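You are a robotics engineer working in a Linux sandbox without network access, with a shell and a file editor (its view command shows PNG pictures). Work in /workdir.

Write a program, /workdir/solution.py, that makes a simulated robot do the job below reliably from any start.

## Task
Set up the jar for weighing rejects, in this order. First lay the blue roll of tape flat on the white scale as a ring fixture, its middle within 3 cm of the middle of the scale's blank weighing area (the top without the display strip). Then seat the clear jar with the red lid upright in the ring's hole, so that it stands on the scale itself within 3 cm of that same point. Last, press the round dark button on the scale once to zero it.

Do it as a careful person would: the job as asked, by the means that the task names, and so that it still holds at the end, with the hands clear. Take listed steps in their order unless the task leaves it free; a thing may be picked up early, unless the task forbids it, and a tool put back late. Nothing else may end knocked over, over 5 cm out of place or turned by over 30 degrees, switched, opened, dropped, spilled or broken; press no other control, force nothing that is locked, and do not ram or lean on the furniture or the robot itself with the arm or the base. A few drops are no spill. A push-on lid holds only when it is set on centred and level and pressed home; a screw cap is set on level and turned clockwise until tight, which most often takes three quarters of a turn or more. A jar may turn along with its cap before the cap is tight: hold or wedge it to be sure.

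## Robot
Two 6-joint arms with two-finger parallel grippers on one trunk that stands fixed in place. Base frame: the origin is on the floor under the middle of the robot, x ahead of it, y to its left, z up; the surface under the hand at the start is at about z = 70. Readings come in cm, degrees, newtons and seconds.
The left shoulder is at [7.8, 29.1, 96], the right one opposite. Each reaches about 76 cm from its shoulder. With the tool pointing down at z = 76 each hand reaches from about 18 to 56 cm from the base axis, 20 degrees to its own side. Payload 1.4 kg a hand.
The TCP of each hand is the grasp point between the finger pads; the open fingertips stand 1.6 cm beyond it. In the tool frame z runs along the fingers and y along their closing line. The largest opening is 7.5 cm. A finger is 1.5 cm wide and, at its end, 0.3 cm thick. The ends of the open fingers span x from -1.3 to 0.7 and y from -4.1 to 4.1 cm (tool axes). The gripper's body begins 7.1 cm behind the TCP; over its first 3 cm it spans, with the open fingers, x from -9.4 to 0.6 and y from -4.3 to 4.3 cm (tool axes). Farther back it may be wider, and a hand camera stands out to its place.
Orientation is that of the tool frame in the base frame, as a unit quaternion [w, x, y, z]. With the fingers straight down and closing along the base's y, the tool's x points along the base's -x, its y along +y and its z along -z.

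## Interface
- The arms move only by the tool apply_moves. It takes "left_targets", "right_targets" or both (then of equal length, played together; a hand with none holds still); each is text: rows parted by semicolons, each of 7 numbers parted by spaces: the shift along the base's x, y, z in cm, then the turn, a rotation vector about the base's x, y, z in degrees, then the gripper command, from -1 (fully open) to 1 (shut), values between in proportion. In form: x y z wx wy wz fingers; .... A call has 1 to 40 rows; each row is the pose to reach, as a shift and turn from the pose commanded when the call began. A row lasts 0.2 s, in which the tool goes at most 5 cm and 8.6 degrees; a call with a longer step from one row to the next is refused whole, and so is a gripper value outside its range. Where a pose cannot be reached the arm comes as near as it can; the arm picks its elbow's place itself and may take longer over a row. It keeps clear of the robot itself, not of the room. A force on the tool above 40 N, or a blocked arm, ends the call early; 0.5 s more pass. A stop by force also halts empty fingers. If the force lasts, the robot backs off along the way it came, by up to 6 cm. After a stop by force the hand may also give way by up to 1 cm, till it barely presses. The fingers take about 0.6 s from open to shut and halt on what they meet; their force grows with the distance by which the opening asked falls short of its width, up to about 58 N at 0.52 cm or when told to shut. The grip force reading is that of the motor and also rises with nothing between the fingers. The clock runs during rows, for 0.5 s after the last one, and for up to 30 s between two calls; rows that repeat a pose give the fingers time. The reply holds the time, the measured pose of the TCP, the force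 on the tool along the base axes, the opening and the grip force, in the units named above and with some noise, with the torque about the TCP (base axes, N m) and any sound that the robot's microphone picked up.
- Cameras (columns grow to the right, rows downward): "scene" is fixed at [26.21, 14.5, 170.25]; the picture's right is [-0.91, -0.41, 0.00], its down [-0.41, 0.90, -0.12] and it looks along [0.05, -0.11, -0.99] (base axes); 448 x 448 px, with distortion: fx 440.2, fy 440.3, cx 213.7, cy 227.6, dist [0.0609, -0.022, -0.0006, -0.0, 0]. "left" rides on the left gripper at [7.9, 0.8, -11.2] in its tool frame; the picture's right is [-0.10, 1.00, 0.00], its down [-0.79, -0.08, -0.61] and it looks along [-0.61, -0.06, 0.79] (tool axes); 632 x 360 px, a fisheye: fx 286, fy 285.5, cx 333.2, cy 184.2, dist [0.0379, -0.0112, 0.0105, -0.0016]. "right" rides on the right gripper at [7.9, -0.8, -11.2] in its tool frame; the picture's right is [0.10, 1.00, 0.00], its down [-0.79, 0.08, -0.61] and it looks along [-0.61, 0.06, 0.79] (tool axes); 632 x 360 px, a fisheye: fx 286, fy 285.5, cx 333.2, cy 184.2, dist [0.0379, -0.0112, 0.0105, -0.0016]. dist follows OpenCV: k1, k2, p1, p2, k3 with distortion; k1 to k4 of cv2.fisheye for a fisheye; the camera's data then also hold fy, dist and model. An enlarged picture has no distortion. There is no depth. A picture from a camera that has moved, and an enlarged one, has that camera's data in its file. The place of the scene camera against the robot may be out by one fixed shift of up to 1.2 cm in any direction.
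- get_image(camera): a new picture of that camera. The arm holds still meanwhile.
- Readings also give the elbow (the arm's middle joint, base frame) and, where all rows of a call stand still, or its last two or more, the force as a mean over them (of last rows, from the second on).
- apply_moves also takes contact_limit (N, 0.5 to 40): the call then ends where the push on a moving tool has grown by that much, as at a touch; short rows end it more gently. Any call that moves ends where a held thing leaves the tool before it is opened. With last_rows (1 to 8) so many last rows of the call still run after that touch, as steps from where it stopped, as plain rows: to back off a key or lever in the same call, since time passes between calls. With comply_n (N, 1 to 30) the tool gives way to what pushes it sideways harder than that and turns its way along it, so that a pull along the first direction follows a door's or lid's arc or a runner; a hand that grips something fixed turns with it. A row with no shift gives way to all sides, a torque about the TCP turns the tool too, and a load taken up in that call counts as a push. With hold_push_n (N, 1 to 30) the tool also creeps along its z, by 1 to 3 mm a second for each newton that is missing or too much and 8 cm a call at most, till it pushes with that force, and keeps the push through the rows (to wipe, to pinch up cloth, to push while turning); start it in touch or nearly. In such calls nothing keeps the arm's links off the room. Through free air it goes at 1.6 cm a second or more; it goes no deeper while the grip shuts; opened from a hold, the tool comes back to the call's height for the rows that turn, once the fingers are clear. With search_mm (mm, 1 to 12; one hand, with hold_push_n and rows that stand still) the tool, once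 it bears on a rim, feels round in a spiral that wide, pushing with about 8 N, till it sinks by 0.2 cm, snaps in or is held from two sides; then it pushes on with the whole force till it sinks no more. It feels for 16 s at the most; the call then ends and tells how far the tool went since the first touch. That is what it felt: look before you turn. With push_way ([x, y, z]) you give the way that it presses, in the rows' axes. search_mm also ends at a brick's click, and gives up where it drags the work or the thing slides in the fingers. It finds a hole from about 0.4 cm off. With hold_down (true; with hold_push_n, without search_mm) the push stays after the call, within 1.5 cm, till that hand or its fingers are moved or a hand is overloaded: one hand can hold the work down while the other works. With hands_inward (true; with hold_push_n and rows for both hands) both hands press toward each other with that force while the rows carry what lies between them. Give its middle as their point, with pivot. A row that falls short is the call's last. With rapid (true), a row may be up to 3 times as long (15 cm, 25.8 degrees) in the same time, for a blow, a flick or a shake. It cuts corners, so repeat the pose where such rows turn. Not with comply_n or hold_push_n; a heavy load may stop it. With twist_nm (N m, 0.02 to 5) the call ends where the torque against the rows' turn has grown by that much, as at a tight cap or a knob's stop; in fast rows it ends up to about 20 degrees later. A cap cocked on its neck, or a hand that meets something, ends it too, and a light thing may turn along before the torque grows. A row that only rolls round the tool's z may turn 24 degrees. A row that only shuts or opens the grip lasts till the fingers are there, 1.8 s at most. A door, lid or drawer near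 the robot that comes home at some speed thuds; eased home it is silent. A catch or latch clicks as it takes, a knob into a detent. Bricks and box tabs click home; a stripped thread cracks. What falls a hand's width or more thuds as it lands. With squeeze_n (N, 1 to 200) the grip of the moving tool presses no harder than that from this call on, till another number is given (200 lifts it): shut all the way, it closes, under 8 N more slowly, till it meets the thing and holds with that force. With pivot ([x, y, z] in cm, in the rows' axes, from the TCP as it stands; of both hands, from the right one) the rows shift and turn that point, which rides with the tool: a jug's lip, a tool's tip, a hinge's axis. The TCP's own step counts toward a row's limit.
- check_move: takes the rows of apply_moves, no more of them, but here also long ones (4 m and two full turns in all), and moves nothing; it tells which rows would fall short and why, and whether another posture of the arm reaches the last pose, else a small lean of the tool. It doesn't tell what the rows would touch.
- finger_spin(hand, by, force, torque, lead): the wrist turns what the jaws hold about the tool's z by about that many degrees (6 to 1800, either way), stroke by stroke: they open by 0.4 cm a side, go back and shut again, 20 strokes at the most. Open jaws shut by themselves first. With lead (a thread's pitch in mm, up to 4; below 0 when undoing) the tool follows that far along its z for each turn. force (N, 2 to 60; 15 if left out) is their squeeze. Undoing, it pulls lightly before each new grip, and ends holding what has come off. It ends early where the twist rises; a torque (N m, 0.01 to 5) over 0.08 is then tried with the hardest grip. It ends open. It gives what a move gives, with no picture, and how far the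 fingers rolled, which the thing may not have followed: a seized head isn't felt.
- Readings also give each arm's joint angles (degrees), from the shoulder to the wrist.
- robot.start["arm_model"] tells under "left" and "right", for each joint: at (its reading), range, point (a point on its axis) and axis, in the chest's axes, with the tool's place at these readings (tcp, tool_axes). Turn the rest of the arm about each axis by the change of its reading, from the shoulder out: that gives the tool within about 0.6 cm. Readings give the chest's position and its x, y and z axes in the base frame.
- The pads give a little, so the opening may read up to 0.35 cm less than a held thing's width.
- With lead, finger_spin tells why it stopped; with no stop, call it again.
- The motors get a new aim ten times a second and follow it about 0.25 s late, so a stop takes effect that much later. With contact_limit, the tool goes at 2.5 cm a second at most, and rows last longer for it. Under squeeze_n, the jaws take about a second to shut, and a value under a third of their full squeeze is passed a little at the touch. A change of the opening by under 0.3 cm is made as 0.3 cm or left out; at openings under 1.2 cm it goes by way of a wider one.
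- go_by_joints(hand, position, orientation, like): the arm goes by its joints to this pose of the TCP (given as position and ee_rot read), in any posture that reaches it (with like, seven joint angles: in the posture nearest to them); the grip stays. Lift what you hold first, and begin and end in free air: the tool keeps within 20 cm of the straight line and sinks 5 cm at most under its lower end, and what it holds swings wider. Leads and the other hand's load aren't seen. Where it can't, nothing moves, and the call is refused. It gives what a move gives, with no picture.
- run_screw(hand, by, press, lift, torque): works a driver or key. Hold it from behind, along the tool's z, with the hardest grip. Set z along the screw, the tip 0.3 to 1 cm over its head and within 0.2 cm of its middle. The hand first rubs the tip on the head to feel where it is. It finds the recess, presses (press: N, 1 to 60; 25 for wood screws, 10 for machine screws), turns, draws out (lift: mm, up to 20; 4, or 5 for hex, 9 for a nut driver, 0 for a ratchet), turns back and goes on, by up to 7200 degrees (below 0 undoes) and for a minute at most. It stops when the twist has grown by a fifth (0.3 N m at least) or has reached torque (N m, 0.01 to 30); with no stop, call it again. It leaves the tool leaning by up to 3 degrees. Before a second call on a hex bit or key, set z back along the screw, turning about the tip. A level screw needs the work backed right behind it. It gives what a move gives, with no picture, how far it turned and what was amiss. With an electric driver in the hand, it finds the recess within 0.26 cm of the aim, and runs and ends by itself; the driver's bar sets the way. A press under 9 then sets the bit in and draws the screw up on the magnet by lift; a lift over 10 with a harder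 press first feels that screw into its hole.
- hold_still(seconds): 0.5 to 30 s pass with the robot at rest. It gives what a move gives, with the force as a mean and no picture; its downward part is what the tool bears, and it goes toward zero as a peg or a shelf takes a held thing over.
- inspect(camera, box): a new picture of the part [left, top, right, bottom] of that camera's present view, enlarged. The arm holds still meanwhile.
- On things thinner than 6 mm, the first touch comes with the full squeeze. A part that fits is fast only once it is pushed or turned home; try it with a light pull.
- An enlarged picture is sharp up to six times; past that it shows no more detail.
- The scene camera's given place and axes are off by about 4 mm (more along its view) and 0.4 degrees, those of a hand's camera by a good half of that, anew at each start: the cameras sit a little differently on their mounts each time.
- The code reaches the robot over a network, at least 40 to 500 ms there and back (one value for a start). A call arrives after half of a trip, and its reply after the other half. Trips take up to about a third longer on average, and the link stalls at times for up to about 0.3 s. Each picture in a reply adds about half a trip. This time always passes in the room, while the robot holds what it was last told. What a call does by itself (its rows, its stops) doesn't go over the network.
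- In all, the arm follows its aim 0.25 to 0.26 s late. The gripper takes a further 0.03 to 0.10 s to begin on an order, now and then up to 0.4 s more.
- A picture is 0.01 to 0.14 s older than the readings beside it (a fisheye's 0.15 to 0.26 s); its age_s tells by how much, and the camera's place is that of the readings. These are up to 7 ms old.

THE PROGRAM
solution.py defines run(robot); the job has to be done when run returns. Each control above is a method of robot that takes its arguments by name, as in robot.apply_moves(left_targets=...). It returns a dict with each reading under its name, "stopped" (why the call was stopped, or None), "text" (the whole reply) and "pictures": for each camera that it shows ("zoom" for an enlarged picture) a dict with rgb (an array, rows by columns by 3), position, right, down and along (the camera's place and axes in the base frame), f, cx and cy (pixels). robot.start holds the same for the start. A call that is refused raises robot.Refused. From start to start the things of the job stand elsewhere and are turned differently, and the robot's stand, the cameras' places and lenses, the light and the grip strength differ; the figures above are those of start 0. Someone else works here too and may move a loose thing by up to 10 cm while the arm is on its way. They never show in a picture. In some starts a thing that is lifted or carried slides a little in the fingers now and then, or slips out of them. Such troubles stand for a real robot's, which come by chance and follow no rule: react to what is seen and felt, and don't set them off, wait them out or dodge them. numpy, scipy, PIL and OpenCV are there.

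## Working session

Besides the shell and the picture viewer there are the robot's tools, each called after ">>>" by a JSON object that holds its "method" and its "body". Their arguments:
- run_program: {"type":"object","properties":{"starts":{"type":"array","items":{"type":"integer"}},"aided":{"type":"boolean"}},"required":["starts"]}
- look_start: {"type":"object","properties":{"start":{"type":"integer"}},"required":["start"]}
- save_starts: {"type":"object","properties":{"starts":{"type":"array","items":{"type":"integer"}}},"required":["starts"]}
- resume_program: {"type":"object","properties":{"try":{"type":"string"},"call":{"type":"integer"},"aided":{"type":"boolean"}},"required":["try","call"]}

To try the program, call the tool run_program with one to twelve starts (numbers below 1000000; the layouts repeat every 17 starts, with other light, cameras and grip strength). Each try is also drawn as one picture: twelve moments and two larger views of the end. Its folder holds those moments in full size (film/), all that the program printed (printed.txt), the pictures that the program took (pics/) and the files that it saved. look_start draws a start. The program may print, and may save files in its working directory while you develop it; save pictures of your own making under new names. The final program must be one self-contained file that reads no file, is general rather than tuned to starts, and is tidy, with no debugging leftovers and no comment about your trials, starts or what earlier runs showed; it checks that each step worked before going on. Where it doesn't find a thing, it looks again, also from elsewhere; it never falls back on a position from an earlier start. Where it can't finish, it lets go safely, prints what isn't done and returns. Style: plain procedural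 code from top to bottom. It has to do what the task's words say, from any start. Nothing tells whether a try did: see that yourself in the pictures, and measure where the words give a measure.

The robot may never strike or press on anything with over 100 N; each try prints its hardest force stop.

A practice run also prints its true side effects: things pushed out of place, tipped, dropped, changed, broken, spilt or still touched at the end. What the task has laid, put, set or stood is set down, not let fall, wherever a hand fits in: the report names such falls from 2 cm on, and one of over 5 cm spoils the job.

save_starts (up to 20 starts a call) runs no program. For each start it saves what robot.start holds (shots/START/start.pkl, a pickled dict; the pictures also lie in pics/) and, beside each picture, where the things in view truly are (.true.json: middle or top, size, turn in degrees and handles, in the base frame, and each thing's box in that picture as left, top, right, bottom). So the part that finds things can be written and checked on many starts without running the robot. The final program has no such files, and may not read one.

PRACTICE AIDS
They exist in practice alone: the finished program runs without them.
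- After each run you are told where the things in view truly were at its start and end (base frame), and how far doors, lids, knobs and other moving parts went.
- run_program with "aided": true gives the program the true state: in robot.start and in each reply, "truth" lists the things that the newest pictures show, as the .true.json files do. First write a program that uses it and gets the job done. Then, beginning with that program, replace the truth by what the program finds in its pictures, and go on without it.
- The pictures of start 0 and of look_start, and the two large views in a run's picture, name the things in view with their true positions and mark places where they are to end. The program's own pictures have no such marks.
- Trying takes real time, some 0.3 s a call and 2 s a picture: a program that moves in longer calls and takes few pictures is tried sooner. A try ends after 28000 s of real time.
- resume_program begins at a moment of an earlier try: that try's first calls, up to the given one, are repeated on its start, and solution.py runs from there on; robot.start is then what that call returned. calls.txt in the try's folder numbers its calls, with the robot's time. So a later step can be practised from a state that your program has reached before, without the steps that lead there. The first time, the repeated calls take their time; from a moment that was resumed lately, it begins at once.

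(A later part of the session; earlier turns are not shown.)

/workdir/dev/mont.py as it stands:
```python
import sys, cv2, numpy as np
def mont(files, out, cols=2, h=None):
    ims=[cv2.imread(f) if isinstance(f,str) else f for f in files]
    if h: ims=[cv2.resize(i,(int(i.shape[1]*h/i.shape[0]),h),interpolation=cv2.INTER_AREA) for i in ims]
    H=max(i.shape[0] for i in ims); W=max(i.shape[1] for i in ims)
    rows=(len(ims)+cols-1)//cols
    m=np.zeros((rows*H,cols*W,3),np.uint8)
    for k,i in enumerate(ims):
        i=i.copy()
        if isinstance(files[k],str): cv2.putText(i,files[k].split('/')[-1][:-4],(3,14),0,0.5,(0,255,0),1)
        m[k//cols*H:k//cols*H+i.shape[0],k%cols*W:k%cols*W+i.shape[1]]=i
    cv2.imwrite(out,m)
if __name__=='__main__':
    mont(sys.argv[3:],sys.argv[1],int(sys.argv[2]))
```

View /workdir/pics/m1.png

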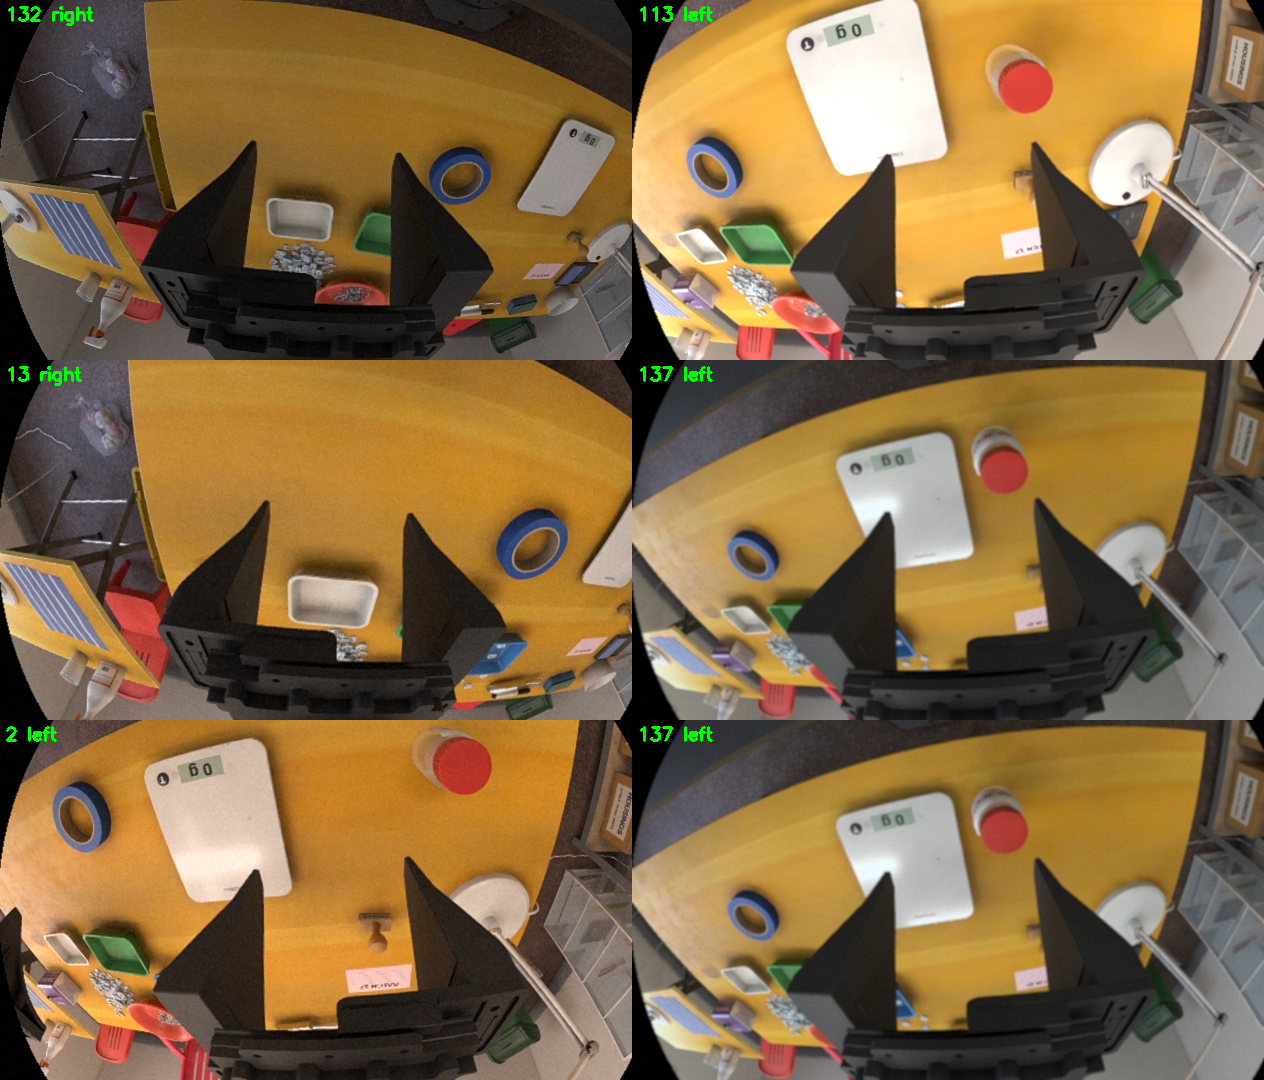

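```bash
cd /workdir; cat > dev/vis.py <<'EOF'
import cv2
import numpy as np
from scipy.optimize import least_squares
from scipy.spatial.transform import Rotation

# Sizes of the things, in cm.
TABLE_Z = 70.0
RING_R, CORE_R, HOLE_R, RING_H = 5.6, 4.1, 3.8, 2.5
JAR_R, JAR_H, LID_R, LID_H = 3.2, 9.1, 2.7, 1.5
SCALE_HALF, SCALE_CORNER, SCALE_H = np.array([11.0, 8.5]), 2.4, 1.8
# Places on the scale's top, from its middle; x points away from the display.
PAN, BUTTON, DISPLAY = np.array([1.8, 0.0]), np.array([-8.6, -5.5]), np.array([-8.6, 0.0])
DISPLAY_HALF, BUTTON_R, BUTTON_H = np.array([1.2, 3.0]), 0.9, 0.3
WORK_AREA = np.array([[12.0, -62.0], [64.0, 62.0]])


def turn(rotvec):
    return Rotation.from_rotvec(rotvec, degrees=True).as_matrix()


def on_scale(scale, spot):
    """Base-frame x, y of spots given in the scale's own axes."""
    return scale[:2] + spot @ turn([0, 0, scale[3]])[:2, :2].T


def project(view, points):
    """Pixels at which a view shows base-frame points."""
    p = (np.atleast_2d(points) - view["position"]) @ view["axes"]
    k = view.get("dist")
    if view.get("model") == "fisheye":
        r = np.hypot(p[:, 0], p[:, 1]) + 1e-9
        a = np.arctan2(r, p[:, 2])
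        xy = p[:, :2] * (a * np.polyval([*k[::-1], 1.0], a * a) / r)[:, None]
    else:
        xy = p[:, :2] / np.maximum(p[:, 2:], 1e-3)
        if k is not None:
            x, y = np.clip(xy, -1.2, 1.2).T
            r2 = x * x + y * y
            gain = np.polyval([k[4], k[1], k[0], 1.0], r2)
            xy = np.c_[x * gain + 2 * k[2] * x * y + k[3] * (r2 + 2 * x * x),
                       y * gain + 2 * k[3] * x * y + k[2] * (r2 + 2 * y * y)]
    return xy * [view["f"], view.get("fy", view["f"])] + [view["cx"] + PIX, view["cy"] + PIX]
PIX = 0.0


def sample(image, pixels, outside=0.0):
    """An image's values at a two-dimensional array of pixels."""
    return cv2.remap(image, pixels.astype(np.float32), None, cv2.INTER_LINEAR, borderValue=(outside,) * 4)


def make_view(picture):
    """A picture with its camera's axes and its colour classes."""
    view = dict(picture)
    view["position"] = np.array(picture["position"], float)
    axes = np.array([picture["right"], picture["down"], picture["along"]], float).T
    view["axes"] = Rotation.from_matrix(axes).as_matrix()
    r, g, b = cv2.split(cv2.GaussianBlur(picture["rgb"].astype(np.float32), (0, 0), 0.7))
    high, low = np.maximum(np.maximum(r, g), b), np.minimum(np.minimum(r, g), b)
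    level = np.percentile(high, 85)
    blue = (b - r > 0.16 * (b + r) + 6) & (b > g + 4)
    red = (np.minimum(r - 2 * g + b, r - b) > 0.3 * r + 6) & (r > 0.25 * level)
    white = (low > 0.6 * high) & (high > 0.5 * level) & ~blue
    dark = (high < 0.42 * level) & (low > 0.4 * high) & ~blue & ~red
    for name, mask in (("blue", blue), ("red", red), ("white", white), ("dark", dark)):
        view[name] = mask.astype(np.float32)
    view["shade"] = {"blue": (b - r) / level, "red": (r - 2 * g + b) / level, "white": b / level, "grey": r / level}
    return view


def tilted(view, tilt, pivot):
    """The view with its camera turned about the pivot by a small tilt (degrees about x and y)."""
    rot = turn([tilt[0], tilt[1], 0.0])
    return {**view, "position": pivot + rot @ (view["position"] - pivot), "axes": rot @ view["axes"]}


def plan(view, image, z, step, outside=0.0):
    """An image of the view as seen from straight above, at height z; also the x, y of its cells."""
    grid = np.stack(np.meshgrid(*(np.arange(a - 8, b + 8, step) for a, b in WORK_AREA.T), indexing="ij"), -1)
    points = np.c_[grid.reshape(-1, 2), np.full(grid.size // 2, z)]
    return sample(image, project(view, points).reshape(grid.shape), outside), grid


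def match(image, inner, rims):
    """At each cell, the image's mean under the inner template less its means under the rims."""
    kernel = inner / inner.sum() - sum(weight * rim / rim.sum() for weight, rim in rims)
    return cv2.filter2D(image, -1, kernel.astype(np.float32), borderType=cv2.BORDER_CONSTANT)


def best_cell(score, grid):
    inside = np.all((grid >= WORK_AREA[0]) & (grid <= WORK_AREA[1]), axis=-1)
    cell = np.unravel_index(np.argmax(np.where(inside, score, -9)), score.shape)
    return score[cell], grid[cell]


def template_grid(reach, step):
    line = np.arange(-round(reach / step), round(reach / step) + 1) * step
    return np.stack(np.meshgrid(line, line, indexing="ij"), -1)


def spot_round(view, name, foot):
    """Rough place of the ring or the jar, standing at the given height; None if it does not show."""
    step = 0.3
    r = np.linalg.norm(template_grid(8.5, step), axis=-1)
    if name == "ring":
        image, grid = plan(view, view["blue"], foot + RING_H - 0.3, step)
        score = match(image, (r > CORE_R) & (r < RING_R), [(1, r < HOLE_R - 0.8), (1, (r > 7) & (r < 8.5))])
    else:
        image, grid = plan(view, view["red"], foot + JAR_H - LID_H / 2, step)
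        score = match(image, r < LID_R, [(2, (r > 4) & (r < 5.5))])
    score, xy = best_cell(score, grid)
    return np.array([*xy, foot, 0.0]) if score > 0.3 else None


def spot_scale(view, foot):
    """Rough place and turn of the scale; None if it does not show."""
    step = 0.5
    covered = np.maximum(view["blue"], view["red"])
    image, grid = plan(view, view["white"] + 0.5 * covered + 0.3 * view["dark"], foot + SCALE_H, step, 0.3)
    best = (0.4, None)
    for yaw in range(-90, 90, 6):
        gap = np.max(np.abs(template_grid(17, step) @ turn([0, 0, yaw])[:2, :2]) - SCALE_HALF, axis=-1)
        score, xy = best_cell(match(image, gap < 0, [(1, (gap > 0) & (gap < 2.5))]), grid)
        if score > best[0]:
            best = (score, np.array([*xy, foot, yaw]))
    return best[1]


def circle(count):
    a = np.linspace(0, 2 * np.pi, count, endpoint=False)
    return np.c_[np.cos(a), np.sin(a)]


def box_outline(half, corner, spacing):
    """Points along a rounded rectangle and their outward directions."""
    points, outward = [], []
    for axis in (0, 1):
        along = np.arange(corner - half[1 - axis] + spacing / 2, half[1 - axis] - corner, spacing)
        for sign in (-1, 1):
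            normal = np.eye(2)[axis] * sign
            points.append(normal * half + np.outer(along, np.eye(2)[1 - axis]))
            outward.append(np.tile(normal, (len(along), 1)))
    if corner:
        ways = circle(24)[np.arange(24) % 6 > 0]
        points.append(np.sign(ways) * (half - corner) + corner * ways)
        outward.append(ways)
    return np.vstack(points), np.vstack(outward)
PLATE = 0.4


def outlines(name, place, eye):
    """A thing's visible edges in its own axes: (points, directions out of the colour, colour) for each."""
    eye = (eye - place[:3]) @ turn([0, 0, place[3]])

    def silhouette(points, outward, top, depth):
        facing = np.sum((eye[:2] - points) * outward, axis=1) > 0
        return np.c_[points, top - depth * facing], outward

    if name == "ring":
        ways = circle(72)
        return [(*silhouette(RING_R * ways, ways, RING_H, RING_H), "blue"),
                (*silhouette(CORE_R * ways, -ways, RING_H, 0), "blue")]
    if name == "jar":
        ways = circle(60)
        return [(*silhouette(LID_R * ways, ways, JAR_H, LID_H), "red")]
    frame, ways = box_outline(DISPLAY_HALF, 0, 0.6)
    return [(*silhouette(*box_outline(SCALE_HALF, SCALE_CORNER, 0.6), SCALE_H, PLATE), "white"),
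            (*silhouette(DISPLAY + frame, -ways, SCALE_H, 0), "grey"),
            (*silhouette(BUTTON + BUTTON_R * circle(16), -circle(16), SCALE_H + BUTTON_H, BUTTON_H), "grey")]


def placed(points, place):
    return place[:3] + points @ turn([0, 0, place[3]]).T


def find_edges(view, place, points, outward, colour, reach):
    """For each outline point the nearby picture edge: (pixel, normal, whether one was found)."""
    pixels = project(view, placed(points, place))
    tangent = project(view, placed(points + 0.05 * np.c_[-outward[:, 1], outward[:, 0], 0 * outward[:, 0]], place)) - pixels
    across = project(view, placed(points + 0.05 * np.c_[outward, 0 * outward[:, 0]], place)) - pixels
    normal = np.c_[tangent[:, 1], -tangent[:, 0]] / (np.linalg.norm(tangent, axis=1, keepdims=True) + 1e-9)
    normal *= np.sign(np.sum(normal * across, axis=1, keepdims=True))
    span = max(2.5, reach * np.median(np.linalg.norm(tangent, axis=1)) / 0.05)
    offsets = np.arange(-span - 2.5, span + 2.51, 0.5)
    lines = pixels[:, None] + offsets[None, :, None] * normal[:, None]
    shade = sample(view["shade"][colour], lines)
    own = sample(view["white" if colour == "grey" else colour], lines, np.nan)
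    dark = sample(view["dark"], lines, np.nan)
    fall = shade[:, 4:-6] - shade[:, 6:-4] + shade[:, 3:-7] - shade[:, 7:-3]
    valid = np.fmax(own[:, :-10], own[:, 2:-8]) > 0.5
    if colour != "grey":
        valid &= (np.fmin(own[:, 10:], own[:, 8:-2]) < 0.5) & (dark[:, 10:] < 0.5)
    valid &= np.isfinite(own[:, :-10] + own[:, 10:])
    peak = np.zeros_like(valid)
    peak[:, 1:-1] = (fall[:, 1:-1] >= fall[:, :-2]) & (fall[:, 1:-1] > fall[:, 2:])
    score = np.where(valid & peak, fall * (1 - 0.4 * np.abs(offsets[5:-5]) / span), 0)
    k = np.clip(np.argmax(score, axis=1), 1, fall.shape[1] - 2)
    rows = np.arange(len(k))
    before, here, after = (fall[rows, k + d] for d in (-1, 0, 1))
    shift = offsets[k + 5] + 0.25 * (after - before) / np.maximum(2 * here - before - after, 1e-6)
    return pixels + shift[:, None] * normal, normal, score[rows, k] > 0.04


def refine(view, things, pivot, slack):
    """Fit the things' places, their common height and the camera's tilt to the picture's edges.

    slack is how far the tilt (degrees) and the height (cm) may be off. Gives the places, the tilt,
    and for each thing the share of its outline that lies on an edge.
    """
    def unpack(x):
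        moved = {name: place + [*x[3 + 3 * i:5 + 3 * i], x[2], x[5 + 3 * i] * (name == "scale")]
                 for i, (name, place) in enumerate(things.items())}
        return tilted(view, x[:2], pivot), moved

    def misses(x, edges):
        seen, moved = unpack(x)
        return [np.sum((project(seen, placed(points, moved[name])) - pixels) * normal, axis=1)
                for name, points, pixels, normal, _ in edges]

    x = np.zeros(3 + 3 * len(things))
    prior = np.r_[1 / slack[0], 1 / slack[0], 1 / slack[1], np.full(len(x) - 3, 0.02)]
    for reach, softness in ((1.5, 3.0), (1.0, 2.0), (0.6, 1.0), (0.3, 0.6), (0.2, 0.5)):
        seen, moved = unpack(x)
        edges = []
        for name, place in moved.items():
            for points, outward, colour in outlines(name, place, seen["position"]):
                if colour != "grey" or reach < 1:
                    pixels, normal, found = find_edges(seen, place, points, outward, colour, reach)
                    edges.append((name, points[found], pixels[found], normal[found], len(found)))
        x = least_squares(lambda x: np.concatenate([*misses(x, edges), prior * x]), x,
                          loss="cauchy", f_scale=softness, max_nfev=12).x
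    share = {}
    errors = misses(x, edges)
    for name in things:
        mine = [i for i, edge in enumerate(edges) if edge[0] == name]
        share[name] = sum(np.sum(np.abs(errors[i]) < 1.0) for i in mine) / sum(edges[i][4] for i in mine)
    global DBG; DBG = (edges, errors)
    return unpack(x)[1], x[:2], share
EOF
cat > dev/t_vis.py <<'EOF'
import sys, glob, json, pickle, time
exec(open('dev/vis.py').read())
np.set_printoptions(precision=2, suppress=True, linewidth=200)
def truth(i):
    th={}
    for c in ['scene','left','right']:
        for t in json.load(open(f'shots/{i}/pics/000_{c}.true.json'))['things']: th.setdefault(t['name'],t)
    return {'ring':np.array(th['masking tape']['centre'][:2]),'jar':np.array(th['reject jar']['centre'][:2]),'scale':np.array(th['kitchen scale']['centre'][:2])}
def draw(view,things,edges=None,errors=None,k=2):
    im=cv2.resize(view['rgb'][:,:,::-1],None,fx=k,fy=k,interpolation=cv2.INTER_CUBIC)
    for n,p in things.items():
        for pts,o,c in outlines(n,p,view['position']):
            for u in project(view,placed(pts,p)): cv2.circle(im,tuple(((u+0.5)*k-0.5).round().astype(int).tolist()),1,(255,255,0),-1)
    if edges:
        for e,er in zip(edges,errors):
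            for u,x in zip(e[2],er): cv2.circle(im,tuple(((u+0.5)*k-0.5).round().astype(int).tolist()),1,(0,255,0) if abs(x)<1 else (255,0,255),-1)
    return im
if __name__=='__main__':
  ids=sorted(int(p.split('/')[1]) for p in glob.glob('shots/*/start.pkl'))
  cam=sys.argv[1]
  for i in ids[:int(sys.argv[2])]:
    s=pickle.load(open(f'shots/{i}/start.pkl','rb')); T=truth(i)
    t0=time.time()
    v=make_view(s['pictures'][cam])
    th={'scale':spot_scale(v,70),'ring':spot_round(v,'ring',70),'jar':spot_round(v,'jar',70)}
    th={k:p for k,p in th.items() if p is not None}
    piv=np.array(s[cam+'_position']) if cam!='scene' else v['position']
    out,tilt,share=refine(v,th,piv,(4,2) if cam!='scene' else (0.01,1))
    print(i,'tilt',tilt,'z %.2f'%list(out.values())[0][2],' '.join(f"{n} {p[:2]-T[n]} {share[n]:.2f}"+(' yaw %.1f'%p[3] if n=='scale' else '') for n,p in out.items()),'%.1fs'%(time.time()-t0))
    cv2.imwrite(f'pics/v_{cam}_{i}.png',draw(tilted(v,tilt,piv),out,*DBG))
EOF
python3 dev/t_vis.py scene 20; python3 dev/t_vis.py left 20;  python3 dev/t_vis.py right 20
```

```text
0 tilt [-0.  0.] z 70.13 scale [-0.46  0.86] 0.73 yaw 0.1 ring [-0.37  0.72] 0.73 jar [-0.49  1.07] 0.98 0.3s
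1 tilt [-0. -0.] z 69.25 scale [-1.07 -0.08] 1.00 yaw -0.3 ring [-1.24 -0.13] 0.96 jar [-1.   -0.05] 1.00 0.3s
2 tilt [-0.  0.] z 70.26 scale [-0.63 -0.5 ] 0.99 yaw 0.2 ring [-0.57 -0.6 ] 0.92 jar [-0.64 -0.39] 0.97 0.2s
3 tilt [ 0. -0.] z 69.93 scale [-0.66  0.13] 0.99 yaw -0.1 ring [-0.69  0.18] 1.00 jar [-0.67  0.05] 1.00 0.2s
4 tilt [0. 0.] z 69.48 scale [-0.74  0.53] 0.88 yaw 0.2 ring [-0.58  0.48] 0.69 jar [-0.88  0.41] 0.28 0.3s
5 tilt [-0. -0.] z 69.74 scale [-0.41  0.37] 0.99 yaw -0.4 ring [-0.62  0.35] 0.85 jar [-0.35  0.5 ] 0.90 0.2s
6 tilt [0. 0.] z 70.34 scale [0.58 0.46] 0.81 yaw -0.3 ring [0.46 0.37] 0.62 jar [0.65 0.53] 0.70 0.3s
7 tilt [-0. -0.] z 69.83 scale [-0.67  0.43] 0.86 yaw 0.1 ring [-0.63  0.34] 0.67 jar [-0.62  0.51] 0.23 0.3s
8 tilt [-0. -0.] z 70.09 scale [-0.74 -0.01] 1.00 yaw -0.0 ring [-0.74 -0.09] 0.80 jar [-0.79  0.03] 1.00 0.3s
9 tilt [ 0. -0.] z 70.23 scale [-0.79 -0.39] 0.99 yaw 0.1 ring [-0.68 -0.6 ] 0.77 jar [-0.83 -0.29] 0.85 0.2s
10 tilt [-0. -0.] z 70.36 scale [-0.79 -0.4 ] 0.93 yaw -0.2 ring [-0.89 -0.45] 0.96 jar [-0.72 -0.34] 1.00 0.2s
11 tilt [ 0. -0.] z 69.83 scale [-0.03 -0.48] 0.94 yaw 0.0 ring [-0.05 -0.52] 0.94 jar [-0.03 -0.46] 1.00 0.2s
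12 tilt [-0. -0.] z 70.36 scale [ 1.38 -0.57] 0.98 yaw -0.0 ring [ 1.38 -0.64] 0.99 jar [ 1.32 -0.58] 1.00 0.2s
13 tilt [0. 0.] z 69.96 scale [ 0.35 -0.4 ] 0.86 yaw -0.3 ring [ 0.31 -0.5 ] 0.98 jar [ 0.45 -0.33] 1.00 0.2s
14 tilt [-0.  0.] z 69.20 scale [-1.46  0.79] 0.86 yaw 0.1 ring [-1.36  0.76] 1.00 jar [-1.51  0.87] 1.00 0.3s
15 tilt [-0. -0.] z 70.33 scale [-1.22 -0.77] 0.83 yaw 0.3 ring [-1.12 -0.81] 0.60 jar [-1.39 -0.8 ] 0.35 0.2s
16 tilt [ 0. -0.] z 70.50 scale [0.5  0.13] 0.77 yaw -0.1 ring [0.52 0.13] 0.99 jar [0.49 0.15] 0.78 0.2s
101 tilt [ 0. -0.] z 69.29 scale [0.1 0.8] 0.88 yaw -0.1 ring [0.15 0.66] 0.94 jar [0.05 0.87] 0.57 0.3s
102 tilt [-0. -0.] z 70.19 scale [-0.68 -0.67] 0.79 yaw -0.6 ring [-1.04 -0.68] 0.85 jar [-0.21 -0.66] 1.00 0.2s
103 tilt [-0. -0.] z 69.92 scale [-1.53 -0.4 ] 0.83 yaw 0.1 ring [-1.36 -0.46] 0.90 jar [-1.49 -0.31] 0.47 0.3s
0 tilt [-1.71 -2.9 ] z 70.04 scale [0.81 0.12] 0.94 yaw 0.2 ring [ 1.03 -0.11] 0.88 jar [ 0.19 -0.01] 1.00 0.2s
1 tilt [ 2.2  -1.34] z 70.24 scale [0.67 0.05] 0.91 yaw 3.3 ring [ 2.96 -0.01] 0.43 jar [-0.37 -0.36] 0.87 0.2s
2 tilt [-1.37  0.74] z 70.10 scale [-0.29 -0.54] 0.92 yaw -0.2 ring [-0.38 -0.84] 0.18 jar [-0.3  -0.49] 0.97 0.2s
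3 tilt [-0.62 -4.47] z 69.65 scale [ 0.42 -0.19] 0.94 yaw 0.3 ring [ 0.67 -0.41] 0.62 jar [ 0.12 -0.1 ] 0.92 0.2s
4 tilt [-1.34 -0.7 ] z 69.66 scale [ 0.16 -0.02] 0.90 yaw -1.5 ring [-0.53  0.05] 0.90 jar [0.68 0.28] 0.95 0.2s
5 tilt [2.22 1.47] z 70.02 scale [-0.04 -0.82] 0.89 yaw -0.3 ring [-0.17 -1.01] 0.79 jar [-0.05 -0.7 ] 0.72 0.2s
6 tilt [ 0.16 -0.06] z 69.80 scale [ 0.29 -0.4 ] 0.93 yaw 1.0 ring [ 0.81 -0.65] 0.83 jar [-0.07 -0.44] 0.83 0.2s
7 tilt [ 2.93 -0.22] z 70.00 scale [0.81 0.17] 0.91 yaw 5.4 ring [ 2.88 -0.57] 0.94 jar [-0.71  0.11] 0.98 0.3s
8 tilt [ 0.02 -0.69] z 69.66 scale [-0.14 -0.21] 0.88 yaw -0.3 ring [-0.26 -0.37] 0.69 jar [ 0.04 -0.03] 0.97 0.2s
9 tilt [-0.07 -2.12] z 70.35 scale [-1.18 -1.21] 0.93 yaw -4.9 ring [-4.   -0.53] 0.58 jar [ 1.13 -0.47] 0.97 0.2s
10 tilt [2.28 1.82] z 70.10 scale [ 0.36 -0.83] 0.86 yaw 1.4 ring [ 0.92 -1.17] 0.91 jar [-0.71 -1.02] 1.00 0.3s
11 tilt [ 5.06 -0.11] z 70.12 scale [-0.41 -0.85] 0.93 yaw 3.1 ring [ 1.42 -0.82] 0.65 jar [-1.5  -0.85] 0.97 0.3s
12 tilt [-1.14 -0.62] z 70.37 scale [-0.91 -0.3 ] 0.91 yaw -2.5 ring [-2.07 -0.86] 0.53 jar [ 0.45 -0.14] 0.92 0.2s
13 tilt [3.46 1.39] z 69.87 scale [-0.37 -0.85] 0.93 yaw -0.0 ring [-0.29 -1.12] 0.81 jar [-0.51 -0.96] 1.00 0.2s
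14 tilt [ 3.35 -0.37] z 70.09 scale [-0.43 -0.5 ] 0.91 yaw -0.6 ring [-0.66 -0.81] 0.66 jar [-0.34 -0.64] 1.00 0.2s
15 tilt [ 1.71 -1.47] z 70.16 scale [-0.07 -0.32] 0.93 yaw 0.1 ring [ 0.02 -0.46] 0.70 jar [-0.24 -0.39] 0.63 0.2s
16 tilt [2.91 0.69] z 69.77 scale [-0.04 -0.75] 0.91 yaw 0.3 ring [ 0.18 -0.96] 0.78 jar [-0.27 -0.79] 0.97 0.2s
101 tilt [ 3.19 -0.15] z 70.03 scale [-0.22 -1.14] 0.90 yaw -0.1 ring [-0.25 -1.26] 0.85 jar [-0.31 -1.13] 0.97 0.2s
102 tilt [-1.59 -2.97] z 69.93 scale [0.57 0.31] 0.89 yaw 0.5 ring [0.88 0.01] 0.70 jar [-0.2   0.11] 0.78 0.3s
103 tilt [ 2.78 -1.22] z 69.66 scale [ 0.37 -0.18] 0.92 yaw 3.7 ring [ 2.75 -0.15] 0.58 jar [-0.63 -0.65] 0.92 0.2s
0 tilt [-1.43  1.39] z 69.99 scale [0.3  0.68] 0.87 yaw -1.0 ring [-0.11  0.8 ] 0.99 jar [0.64 0.25] 0.45 0.3s
1 tilt [ 0.52 -1.75] z 69.77 scale [ 0.73 -0.3 ] 0.93 yaw -0.8 ring [ 0.32 -0.37] 0.79 jar [ 0.8  -0.38] 1.00 0.2s
2 tilt [-1.59 -0.38] z 69.84 scale [-0.33  0.07] 0.95 yaw 1.8 ring [ 0.43 -0.17] 0.89 0.2s
3 tilt [-1.03 -5.32] z 70.19 scale [-5.19  1.08] 0.36 yaw 5.5 ring [-2.75  1.65] 0.94 0.2s
4 tilt [ 0.56 -2.67] z 69.92 scale [ 1.22 -1.15] 0.91 yaw -2.7 ring [-0.06 -0.69] 0.95 jar [ 2.28 -0.64] 0.88 0.2s
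5 tilt [-1.49  2.4 ] z 70.31 scale [0.2  0.44] 0.88 yaw -1.1 ring [-0.39  0.59] 0.96 jar [0.45 0.52] 0.80 0.3s
6 tilt [-0.02 -1.13] z 69.83 scale [ 1.96 -1.77] 0.90 yaw -6.6 ring [-1.15 -1.25] 0.99 jar [ 3.59 -1.35] 0.90 0.2s
7 tilt [-2.51  0.54] z 69.98 scale [-0.86  0.96] 0.91 yaw 2.4 ring [0.08 0.65] 1.00 jar [-1.6   0.81] 0.98 0.2s
8 tilt [1.23 0.82] z 70.07 scale [-1.79  0.31] 0.94 yaw 5.4 ring [ 0.52 -0.03] 1.00 jar [-3.68 -0.16] 0.80 0.2s
9 tilt [-2.37 -3.93] z 69.93 scale [ 0.85 -0.82] 0.81 yaw -3.1 ring [-0.89 -0.25] 0.63 0.2s
10 tilt [ 2.26 -0.03] z 70.09 scale [ 2.64 -1.86] 0.98 yaw -3.4 ring [ 1.51 -1.24] 0.95 jar [ 4.22 -1.92] 0.40 0.4s
11 tilt [-0.32 -0.51] z 69.87 scale [-0.53  0.28] 0.98 yaw 1.8 ring [0.51 0.37] 0.90 jar [-1.15  0.23] 0.78 0.3s
12 tilt [1.13 1.47] z 69.85 scale [ 2.07 -1.7 ] 0.97 yaw -2.2 ring [ 0.91 -1.85] 0.30 0.2s
13 tilt [-1.75 -0.18] z 69.69 scale [5.9  2.28] 0.30 yaw 87.0 ring [ 1.97 -0.17] 0.94 0.3s
14 tilt [-0.04  0.81] z 70.17 scale [-1.2  -0.03] 0.96 yaw 1.7 ring [-0.27  0.09] 0.95 0.4s
15 tilt [-0.76 -4.54] z 69.74 scale [ 0.11 -0.5 ] 0.92 yaw -0.3 ring [ 0.04 -0.53] 0.47 0.2s
16 tilt [-0.51 -1.4 ] z 69.75 scale [ 0.42 -0.3 ] 0.91 yaw -0.9 ring [-0.05 -0.16] 0.81 jar [ 0.59 -0.41] 0.95 0.2s
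101 tilt [-0.52 -1.23] z 69.95 scale [ 0.45 -0.07] 0.98 yaw -1.1 ring [-0.12  0.07] 0.45 0.2s
102 tilt [-1.71  0.3 ] z 70.29 scale [0.23 0.12] 0.86 yaw -1.0 ring [-0.21  0.28] 0.92 jar [ 0.6  -0.13] 0.50 0.3s
103 tilt [ 0.7  -2.11] z 70.03 scale [ 0.42 -0.52] 0.94 yaw -0.6 ring [ 0.08 -0.58] 0.90 jar [ 0.45 -0.63] 1.00 0.4s
```

```bash
cd /workdir; python3 dev/mont.py pics/m1.png 1 pics/v_left_1.png pics/v_right_1.png
cat > dev/t_bias.py <<'EOF'
import sys
src=open('dev/t_vis.py').read().split("if __name__")[0]
exec(src)
ids=sorted(int(p.split('/')[1]) for p in glob.glob('shots/*/start.pkl'))
acc={}
for cam in ['left','right']:
  for i in ids:
    s=pickle.load(open(f'shots/{i}/start.pkl','rb')); T=truth(i)
    v=make_view(s['pictures'][cam])
    th={'scale':spot_scale(v,70),'ring':spot_round(v,'ring',70),'jar':spot_round(v,'jar',70)}
    th={k:p for k,p in th.items() if p is not None}
    piv=np.array(s[cam+'_position'])
    out,tilt,share=refine(v,th,piv,(4,2))
    edges,errors=DBG
    vv=tilted(v,tilt,piv)
    cnt={}
    for e,er in zip(edges,errors):
        n=e[0]; cnt[n]=cnt.get(n,0)+1
        if share[n]<0.6 or len(er)==0: continue
        d=np.linalg.norm(placed(e[1],out[n])-vv['position'],axis=1)
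        for z in np.unique(e[1][:,2].round(2)):
            m=(np.abs(e[1][:,2]-z)<0.01)&(np.abs(er)<3)
            if m.sum()>3: acc.setdefault((n,cnt[n],z),[]).append((np.median(er[m]),np.median(er[m]*d[m]/286)))
for k,a in sorted(acc.items()): a=np.array(a); print(k,len(a),'px',a[:,0].mean().round(2),a[:,0].std().round(2),'cm',a[:,1].mean().round(3))
EOF
python3 dev/t_bias.py
```

```text
('jar', 1, np.float64(7.6)) 85 px -0.28 0.25 cm -0.041
('jar', 1, np.float64(9.1)) 85 px -0.2 0.22 cm -0.03
('ring', 1, np.float64(0.0)) 91 px 0.04 0.2 cm 0.004
('ring', 1, np.float64(2.5)) 92 px 0.04 0.09 cm 0.004
('ring', 2, np.float64(2.5)) 92 px 0.1 0.06 cm 0.016
('scale', 1, np.float64(1.4)) 112 px 0.09 0.06 cm 0.012
('scale', 1, np.float64(1.8)) 112 px 0.07 0.05 cm 0.011
('scale', 2, np.float64(1.8)) 112 px -0.07 0.08 cm -0.012
('scale', 3, np.float64(1.8)) 112 px 0.29 0.16 cm 0.044
('scale', 3, np.float64(2.1)) 112 px 0.48 0.23 cm 0.07
```

View /workdir/pics/m1.png

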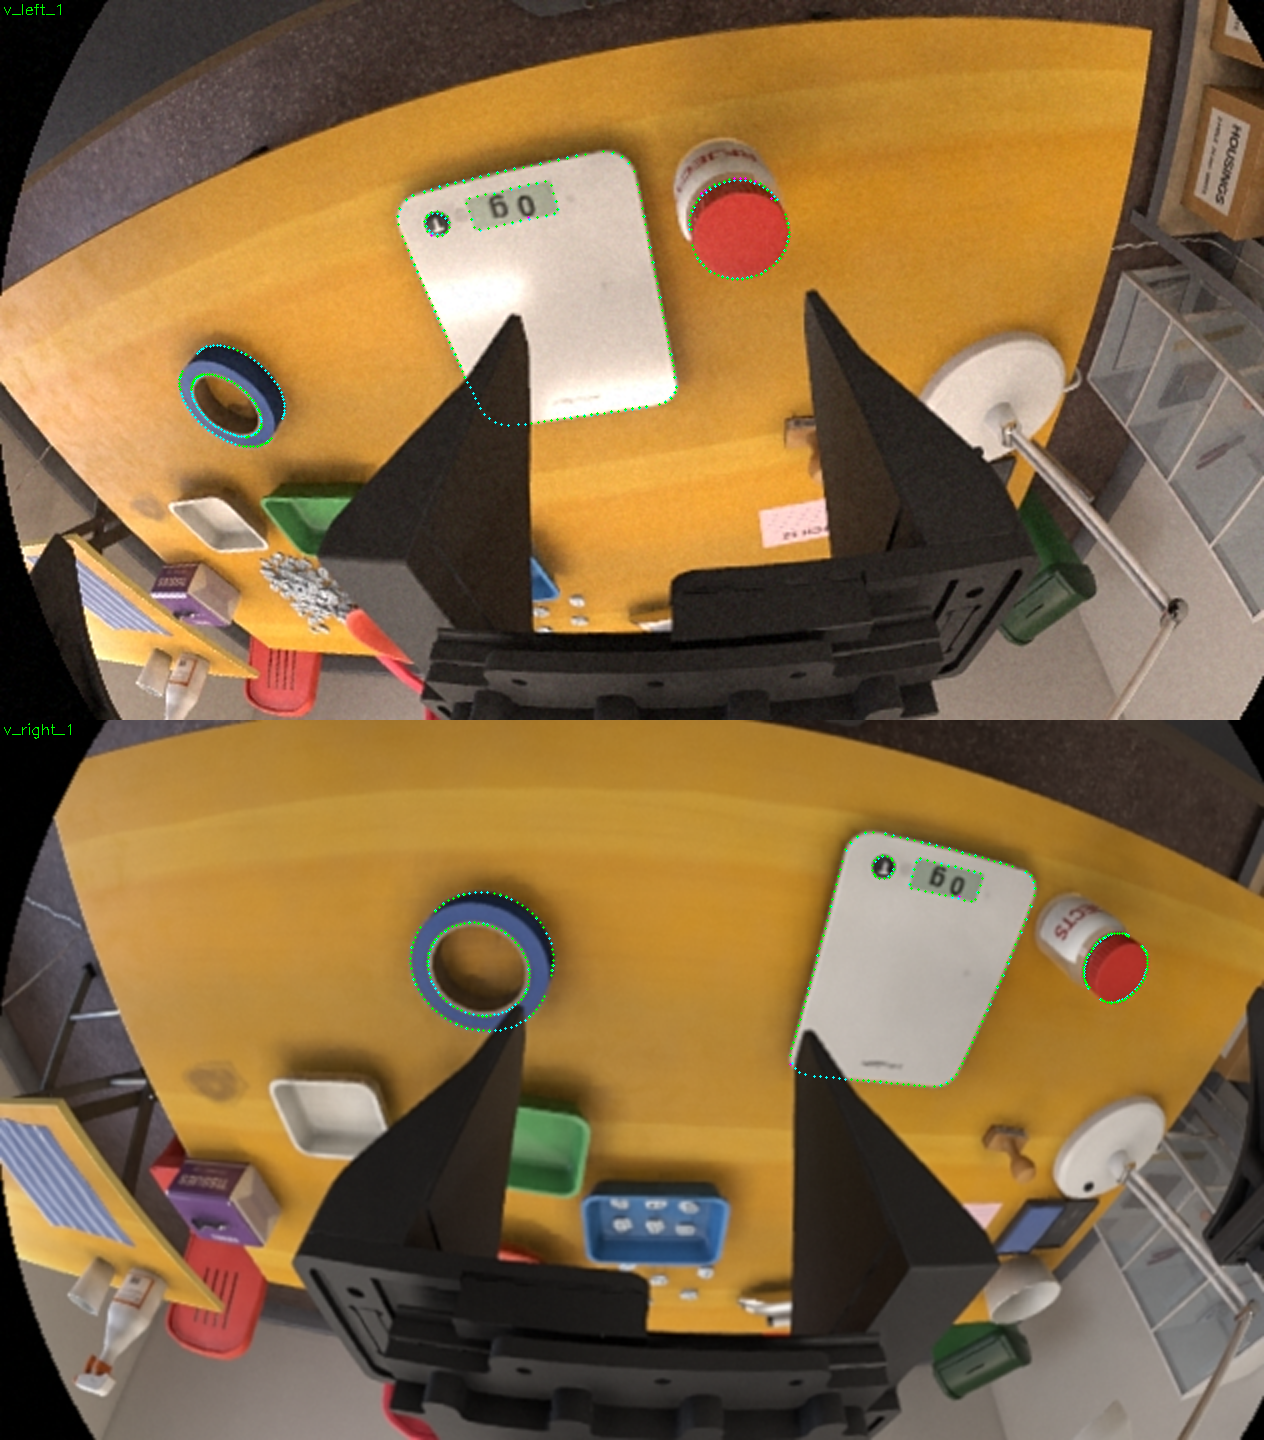

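```bash
cd /workdir; sed -i 's/JAR_R, JAR_H, LID_R, LID_H = 3.2, 9.1, 2.7, 1.5/JAR_R, JAR_H, LID_R, LID_H = 3.2, 9.1, 2.73, 1.5/; s/np.array(\[1.2, 3.0\]), 0.9, 0.3/np.array([1.2, 3.0]), 0.85, 0.3/' dev/vis.py
cat > dev/t_seq.py <<'EOF'
import sys
exec(open('dev/t_vis.py').read().split("if __name__")[0])
L=pickle.load(open('runs/003_start0/log.pkl','rb')); T=truth(0)
for tag,r in L:
    if 'left_position' in r: last=r
    if tag in('left','right'):
        v=make_view(r['pictures'][tag]); piv=np.array(last[tag+'_position'])
        th={'scale':spot_scale(v,70),'ring':spot_round(v,'ring',70),'jar':spot_round(v,'jar',70)}
        th={k:p for k,p in th.items() if p is not None}
        for sub in [th]+[{k:p} for k,p in th.items() if np.linalg.norm(p[:2]-piv[:2])<12]:
            out,tilt,share=refine(v,sub,piv,(4,2))
            yaw=out['scale'][3] if 'scale' in out else yaw
            R=turn([0,0,-yaw])[:2,:2]
            print(tag,piv,'tilt',tilt,'z %.2f'%list(out.values())[0][2],' '.join(f"{n} {R@(p[:2]-piv[:2])+piv[:2]-T[n]} {share[n]:.2f}"+(' yaw %.1f'%p[3] if n=='scale' else '') for n,p in out.items()))
        print()
EOF
python3 dev/t_seq.py
cat > dev/t_tip.py <<'EOF'
import sys
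exec(open('dev/t_vis.py').read().split("if __name__")[0])
ids=sorted(int(p.split('/')[1]) for p in glob.glob('shots/*/start.pkl'))
tiles=[]
for cam in ['left','right']:
  for i in ids[:12]:
    s=pickle.load(open(f'shots/{i}/start.pkl','rb'))
    v=make_view(s['pictures'][cam]); q=s[cam+'_ee_rot']; R=Rotation.from_quat([*q[1:],q[0]]).as_matrix(); p=np.array(s[cam+'_position'])
    im=cv2.resize(v['rgb'][:,:,::-1],None,fx=2,fy=2,interpolation=cv2.INTER_CUBIC)
    for y in (-3.75,3.75):
        for x,z in ((0,1.6),(0,0),(0,-2)):
            u=project(v,p+R@[x,y,z])[0]; cv2.circle(im,tuple((u*2+0.5).round().astype(int).tolist()),2,(0,255,0),-1)
    tiles.append(im[260:420,450:900])
cv2.imwrite('pics/m1.png',np.vstack([np.hstack(tiles[k:k+3]) for k in range(0,24,3)]))
EOF
python3 dev/t_tip.py
```

```text
right [ 39.95 -23.02  87.91] tilt [-0.99  1.17] z 69.99 scale [0.18 0.61] 0.86 yaw -0.7 ring [0.14 0.63] 0.76
right [ 39.95 -23.02  87.91] tilt [-0.91  0.25] z 69.95 ring [0.4  0.66] 0.76

right [ 36.91 -23.01  79.78] tilt [-1.16  1.32] z 70.00 scale [0.1 0.6] 0.70 yaw -0.7 ring [0.04 0.68] 1.00
right [ 36.91 -23.01  79.78] tilt [-1.19  1.7 ] z 69.99 ring [-0.01  0.67] 1.00

right [ 37.01 -23.    75.99] tilt [-1.24  1.31] z 69.98 scale [0.12 0.49] 0.57 yaw -0.7 ring [0.02 0.61] 0.95
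right [ 37.01 -23.    75.99] tilt [-1.17  1.63] z 69.98 ring [-0.01  0.62] 0.95

right [44.63 -1.88 90.2 ] tilt [-1.34  0.84] z 70.26 scale [-0.05  1.13] 0.54 yaw -0.9 jar [-0.14  1.  ] 0.50
right [44.63 -1.88 90.2 ] tilt [-1.56  0.86] z 70.23 scale [-0.05  1.05] 0.54 yaw -0.9

right [41.96 -1.94 82.01] tilt [-2.01  1.11] z 70.14 scale [0.01 1.01] 0.79 yaw -0.9 ring [0.05 0.97] 0.53
right [41.96 -1.94 82.01] tilt [-1.2   1.03] z 70.29 scale [0.03 1.18] 0.78 yaw -0.9

right [37.98 -3.03 78.05] tilt [-2.03  1.02] z 70.16 scale [-0.07  1.05] 0.65 yaw -1.0 ring [-0.06  1.01] 0.86
right [37.98 -3.03 78.05] tilt [-1.28  1.04] z 70.32 scale [-0.1   1.14] 0.67 yaw -1.0

left [46.1  36.75 90.07] tilt [-0.32 -2.45] z 69.79 scale [ 0.04 -0.71] 0.83 yaw 0.7 jar [ 0.11 -0.29] 0.93
left [46.1  36.75 90.07] tilt [-1.39  0.23] z 69.77 jar [-0.44 -0.5 ] 0.97

left [45.66 36.74 83.93] tilt [-0.73 -2.01] z 69.86 scale [-0.5  -1.03] 0.69 yaw 1.5 jar [ 0.03 -0.27] 0.97
left [45.66 36.74 83.93] tilt [0.49 1.55] z 69.75 jar [-0.3  -0.14] 0.98

left [45.75 36.73 81.94] tilt [-0.18 -3.04] z 69.81 scale [ 0.47 -0.18] 0.49 yaw 0.2 jar [ 0.21 -0.25] 0.95
left [45.75 36.73 81.94] tilt [-0.59  2.26] z 69.73 jar [-0.15 -0.28] 0.97

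left [44.47  4.49 90.75] tilt [-1.24 -2.23] z 69.91 scale [0.65 0.12] 0.62 yaw 0.4 ring [0.62 0.06] 0.76 jar [ 0.61 -0.09] 0.53
left [44.47  4.49 90.75] tilt [-1.35 -2.23] z 69.92 scale [0.65 0.08] 0.62 yaw 0.4

left [45.83  2.18 81.51] tilt [-1.05 -2.18] z 70.06 scale [ 0.95 -0.14] 0.51 yaw 0.4 ring [ 0.93 -0.22] 0.53
left [45.83  2.18 81.51] tilt [-1.14 -2.2 ] z 70.06 scale [ 0.96 -0.16] 0.51 yaw 0.4
```

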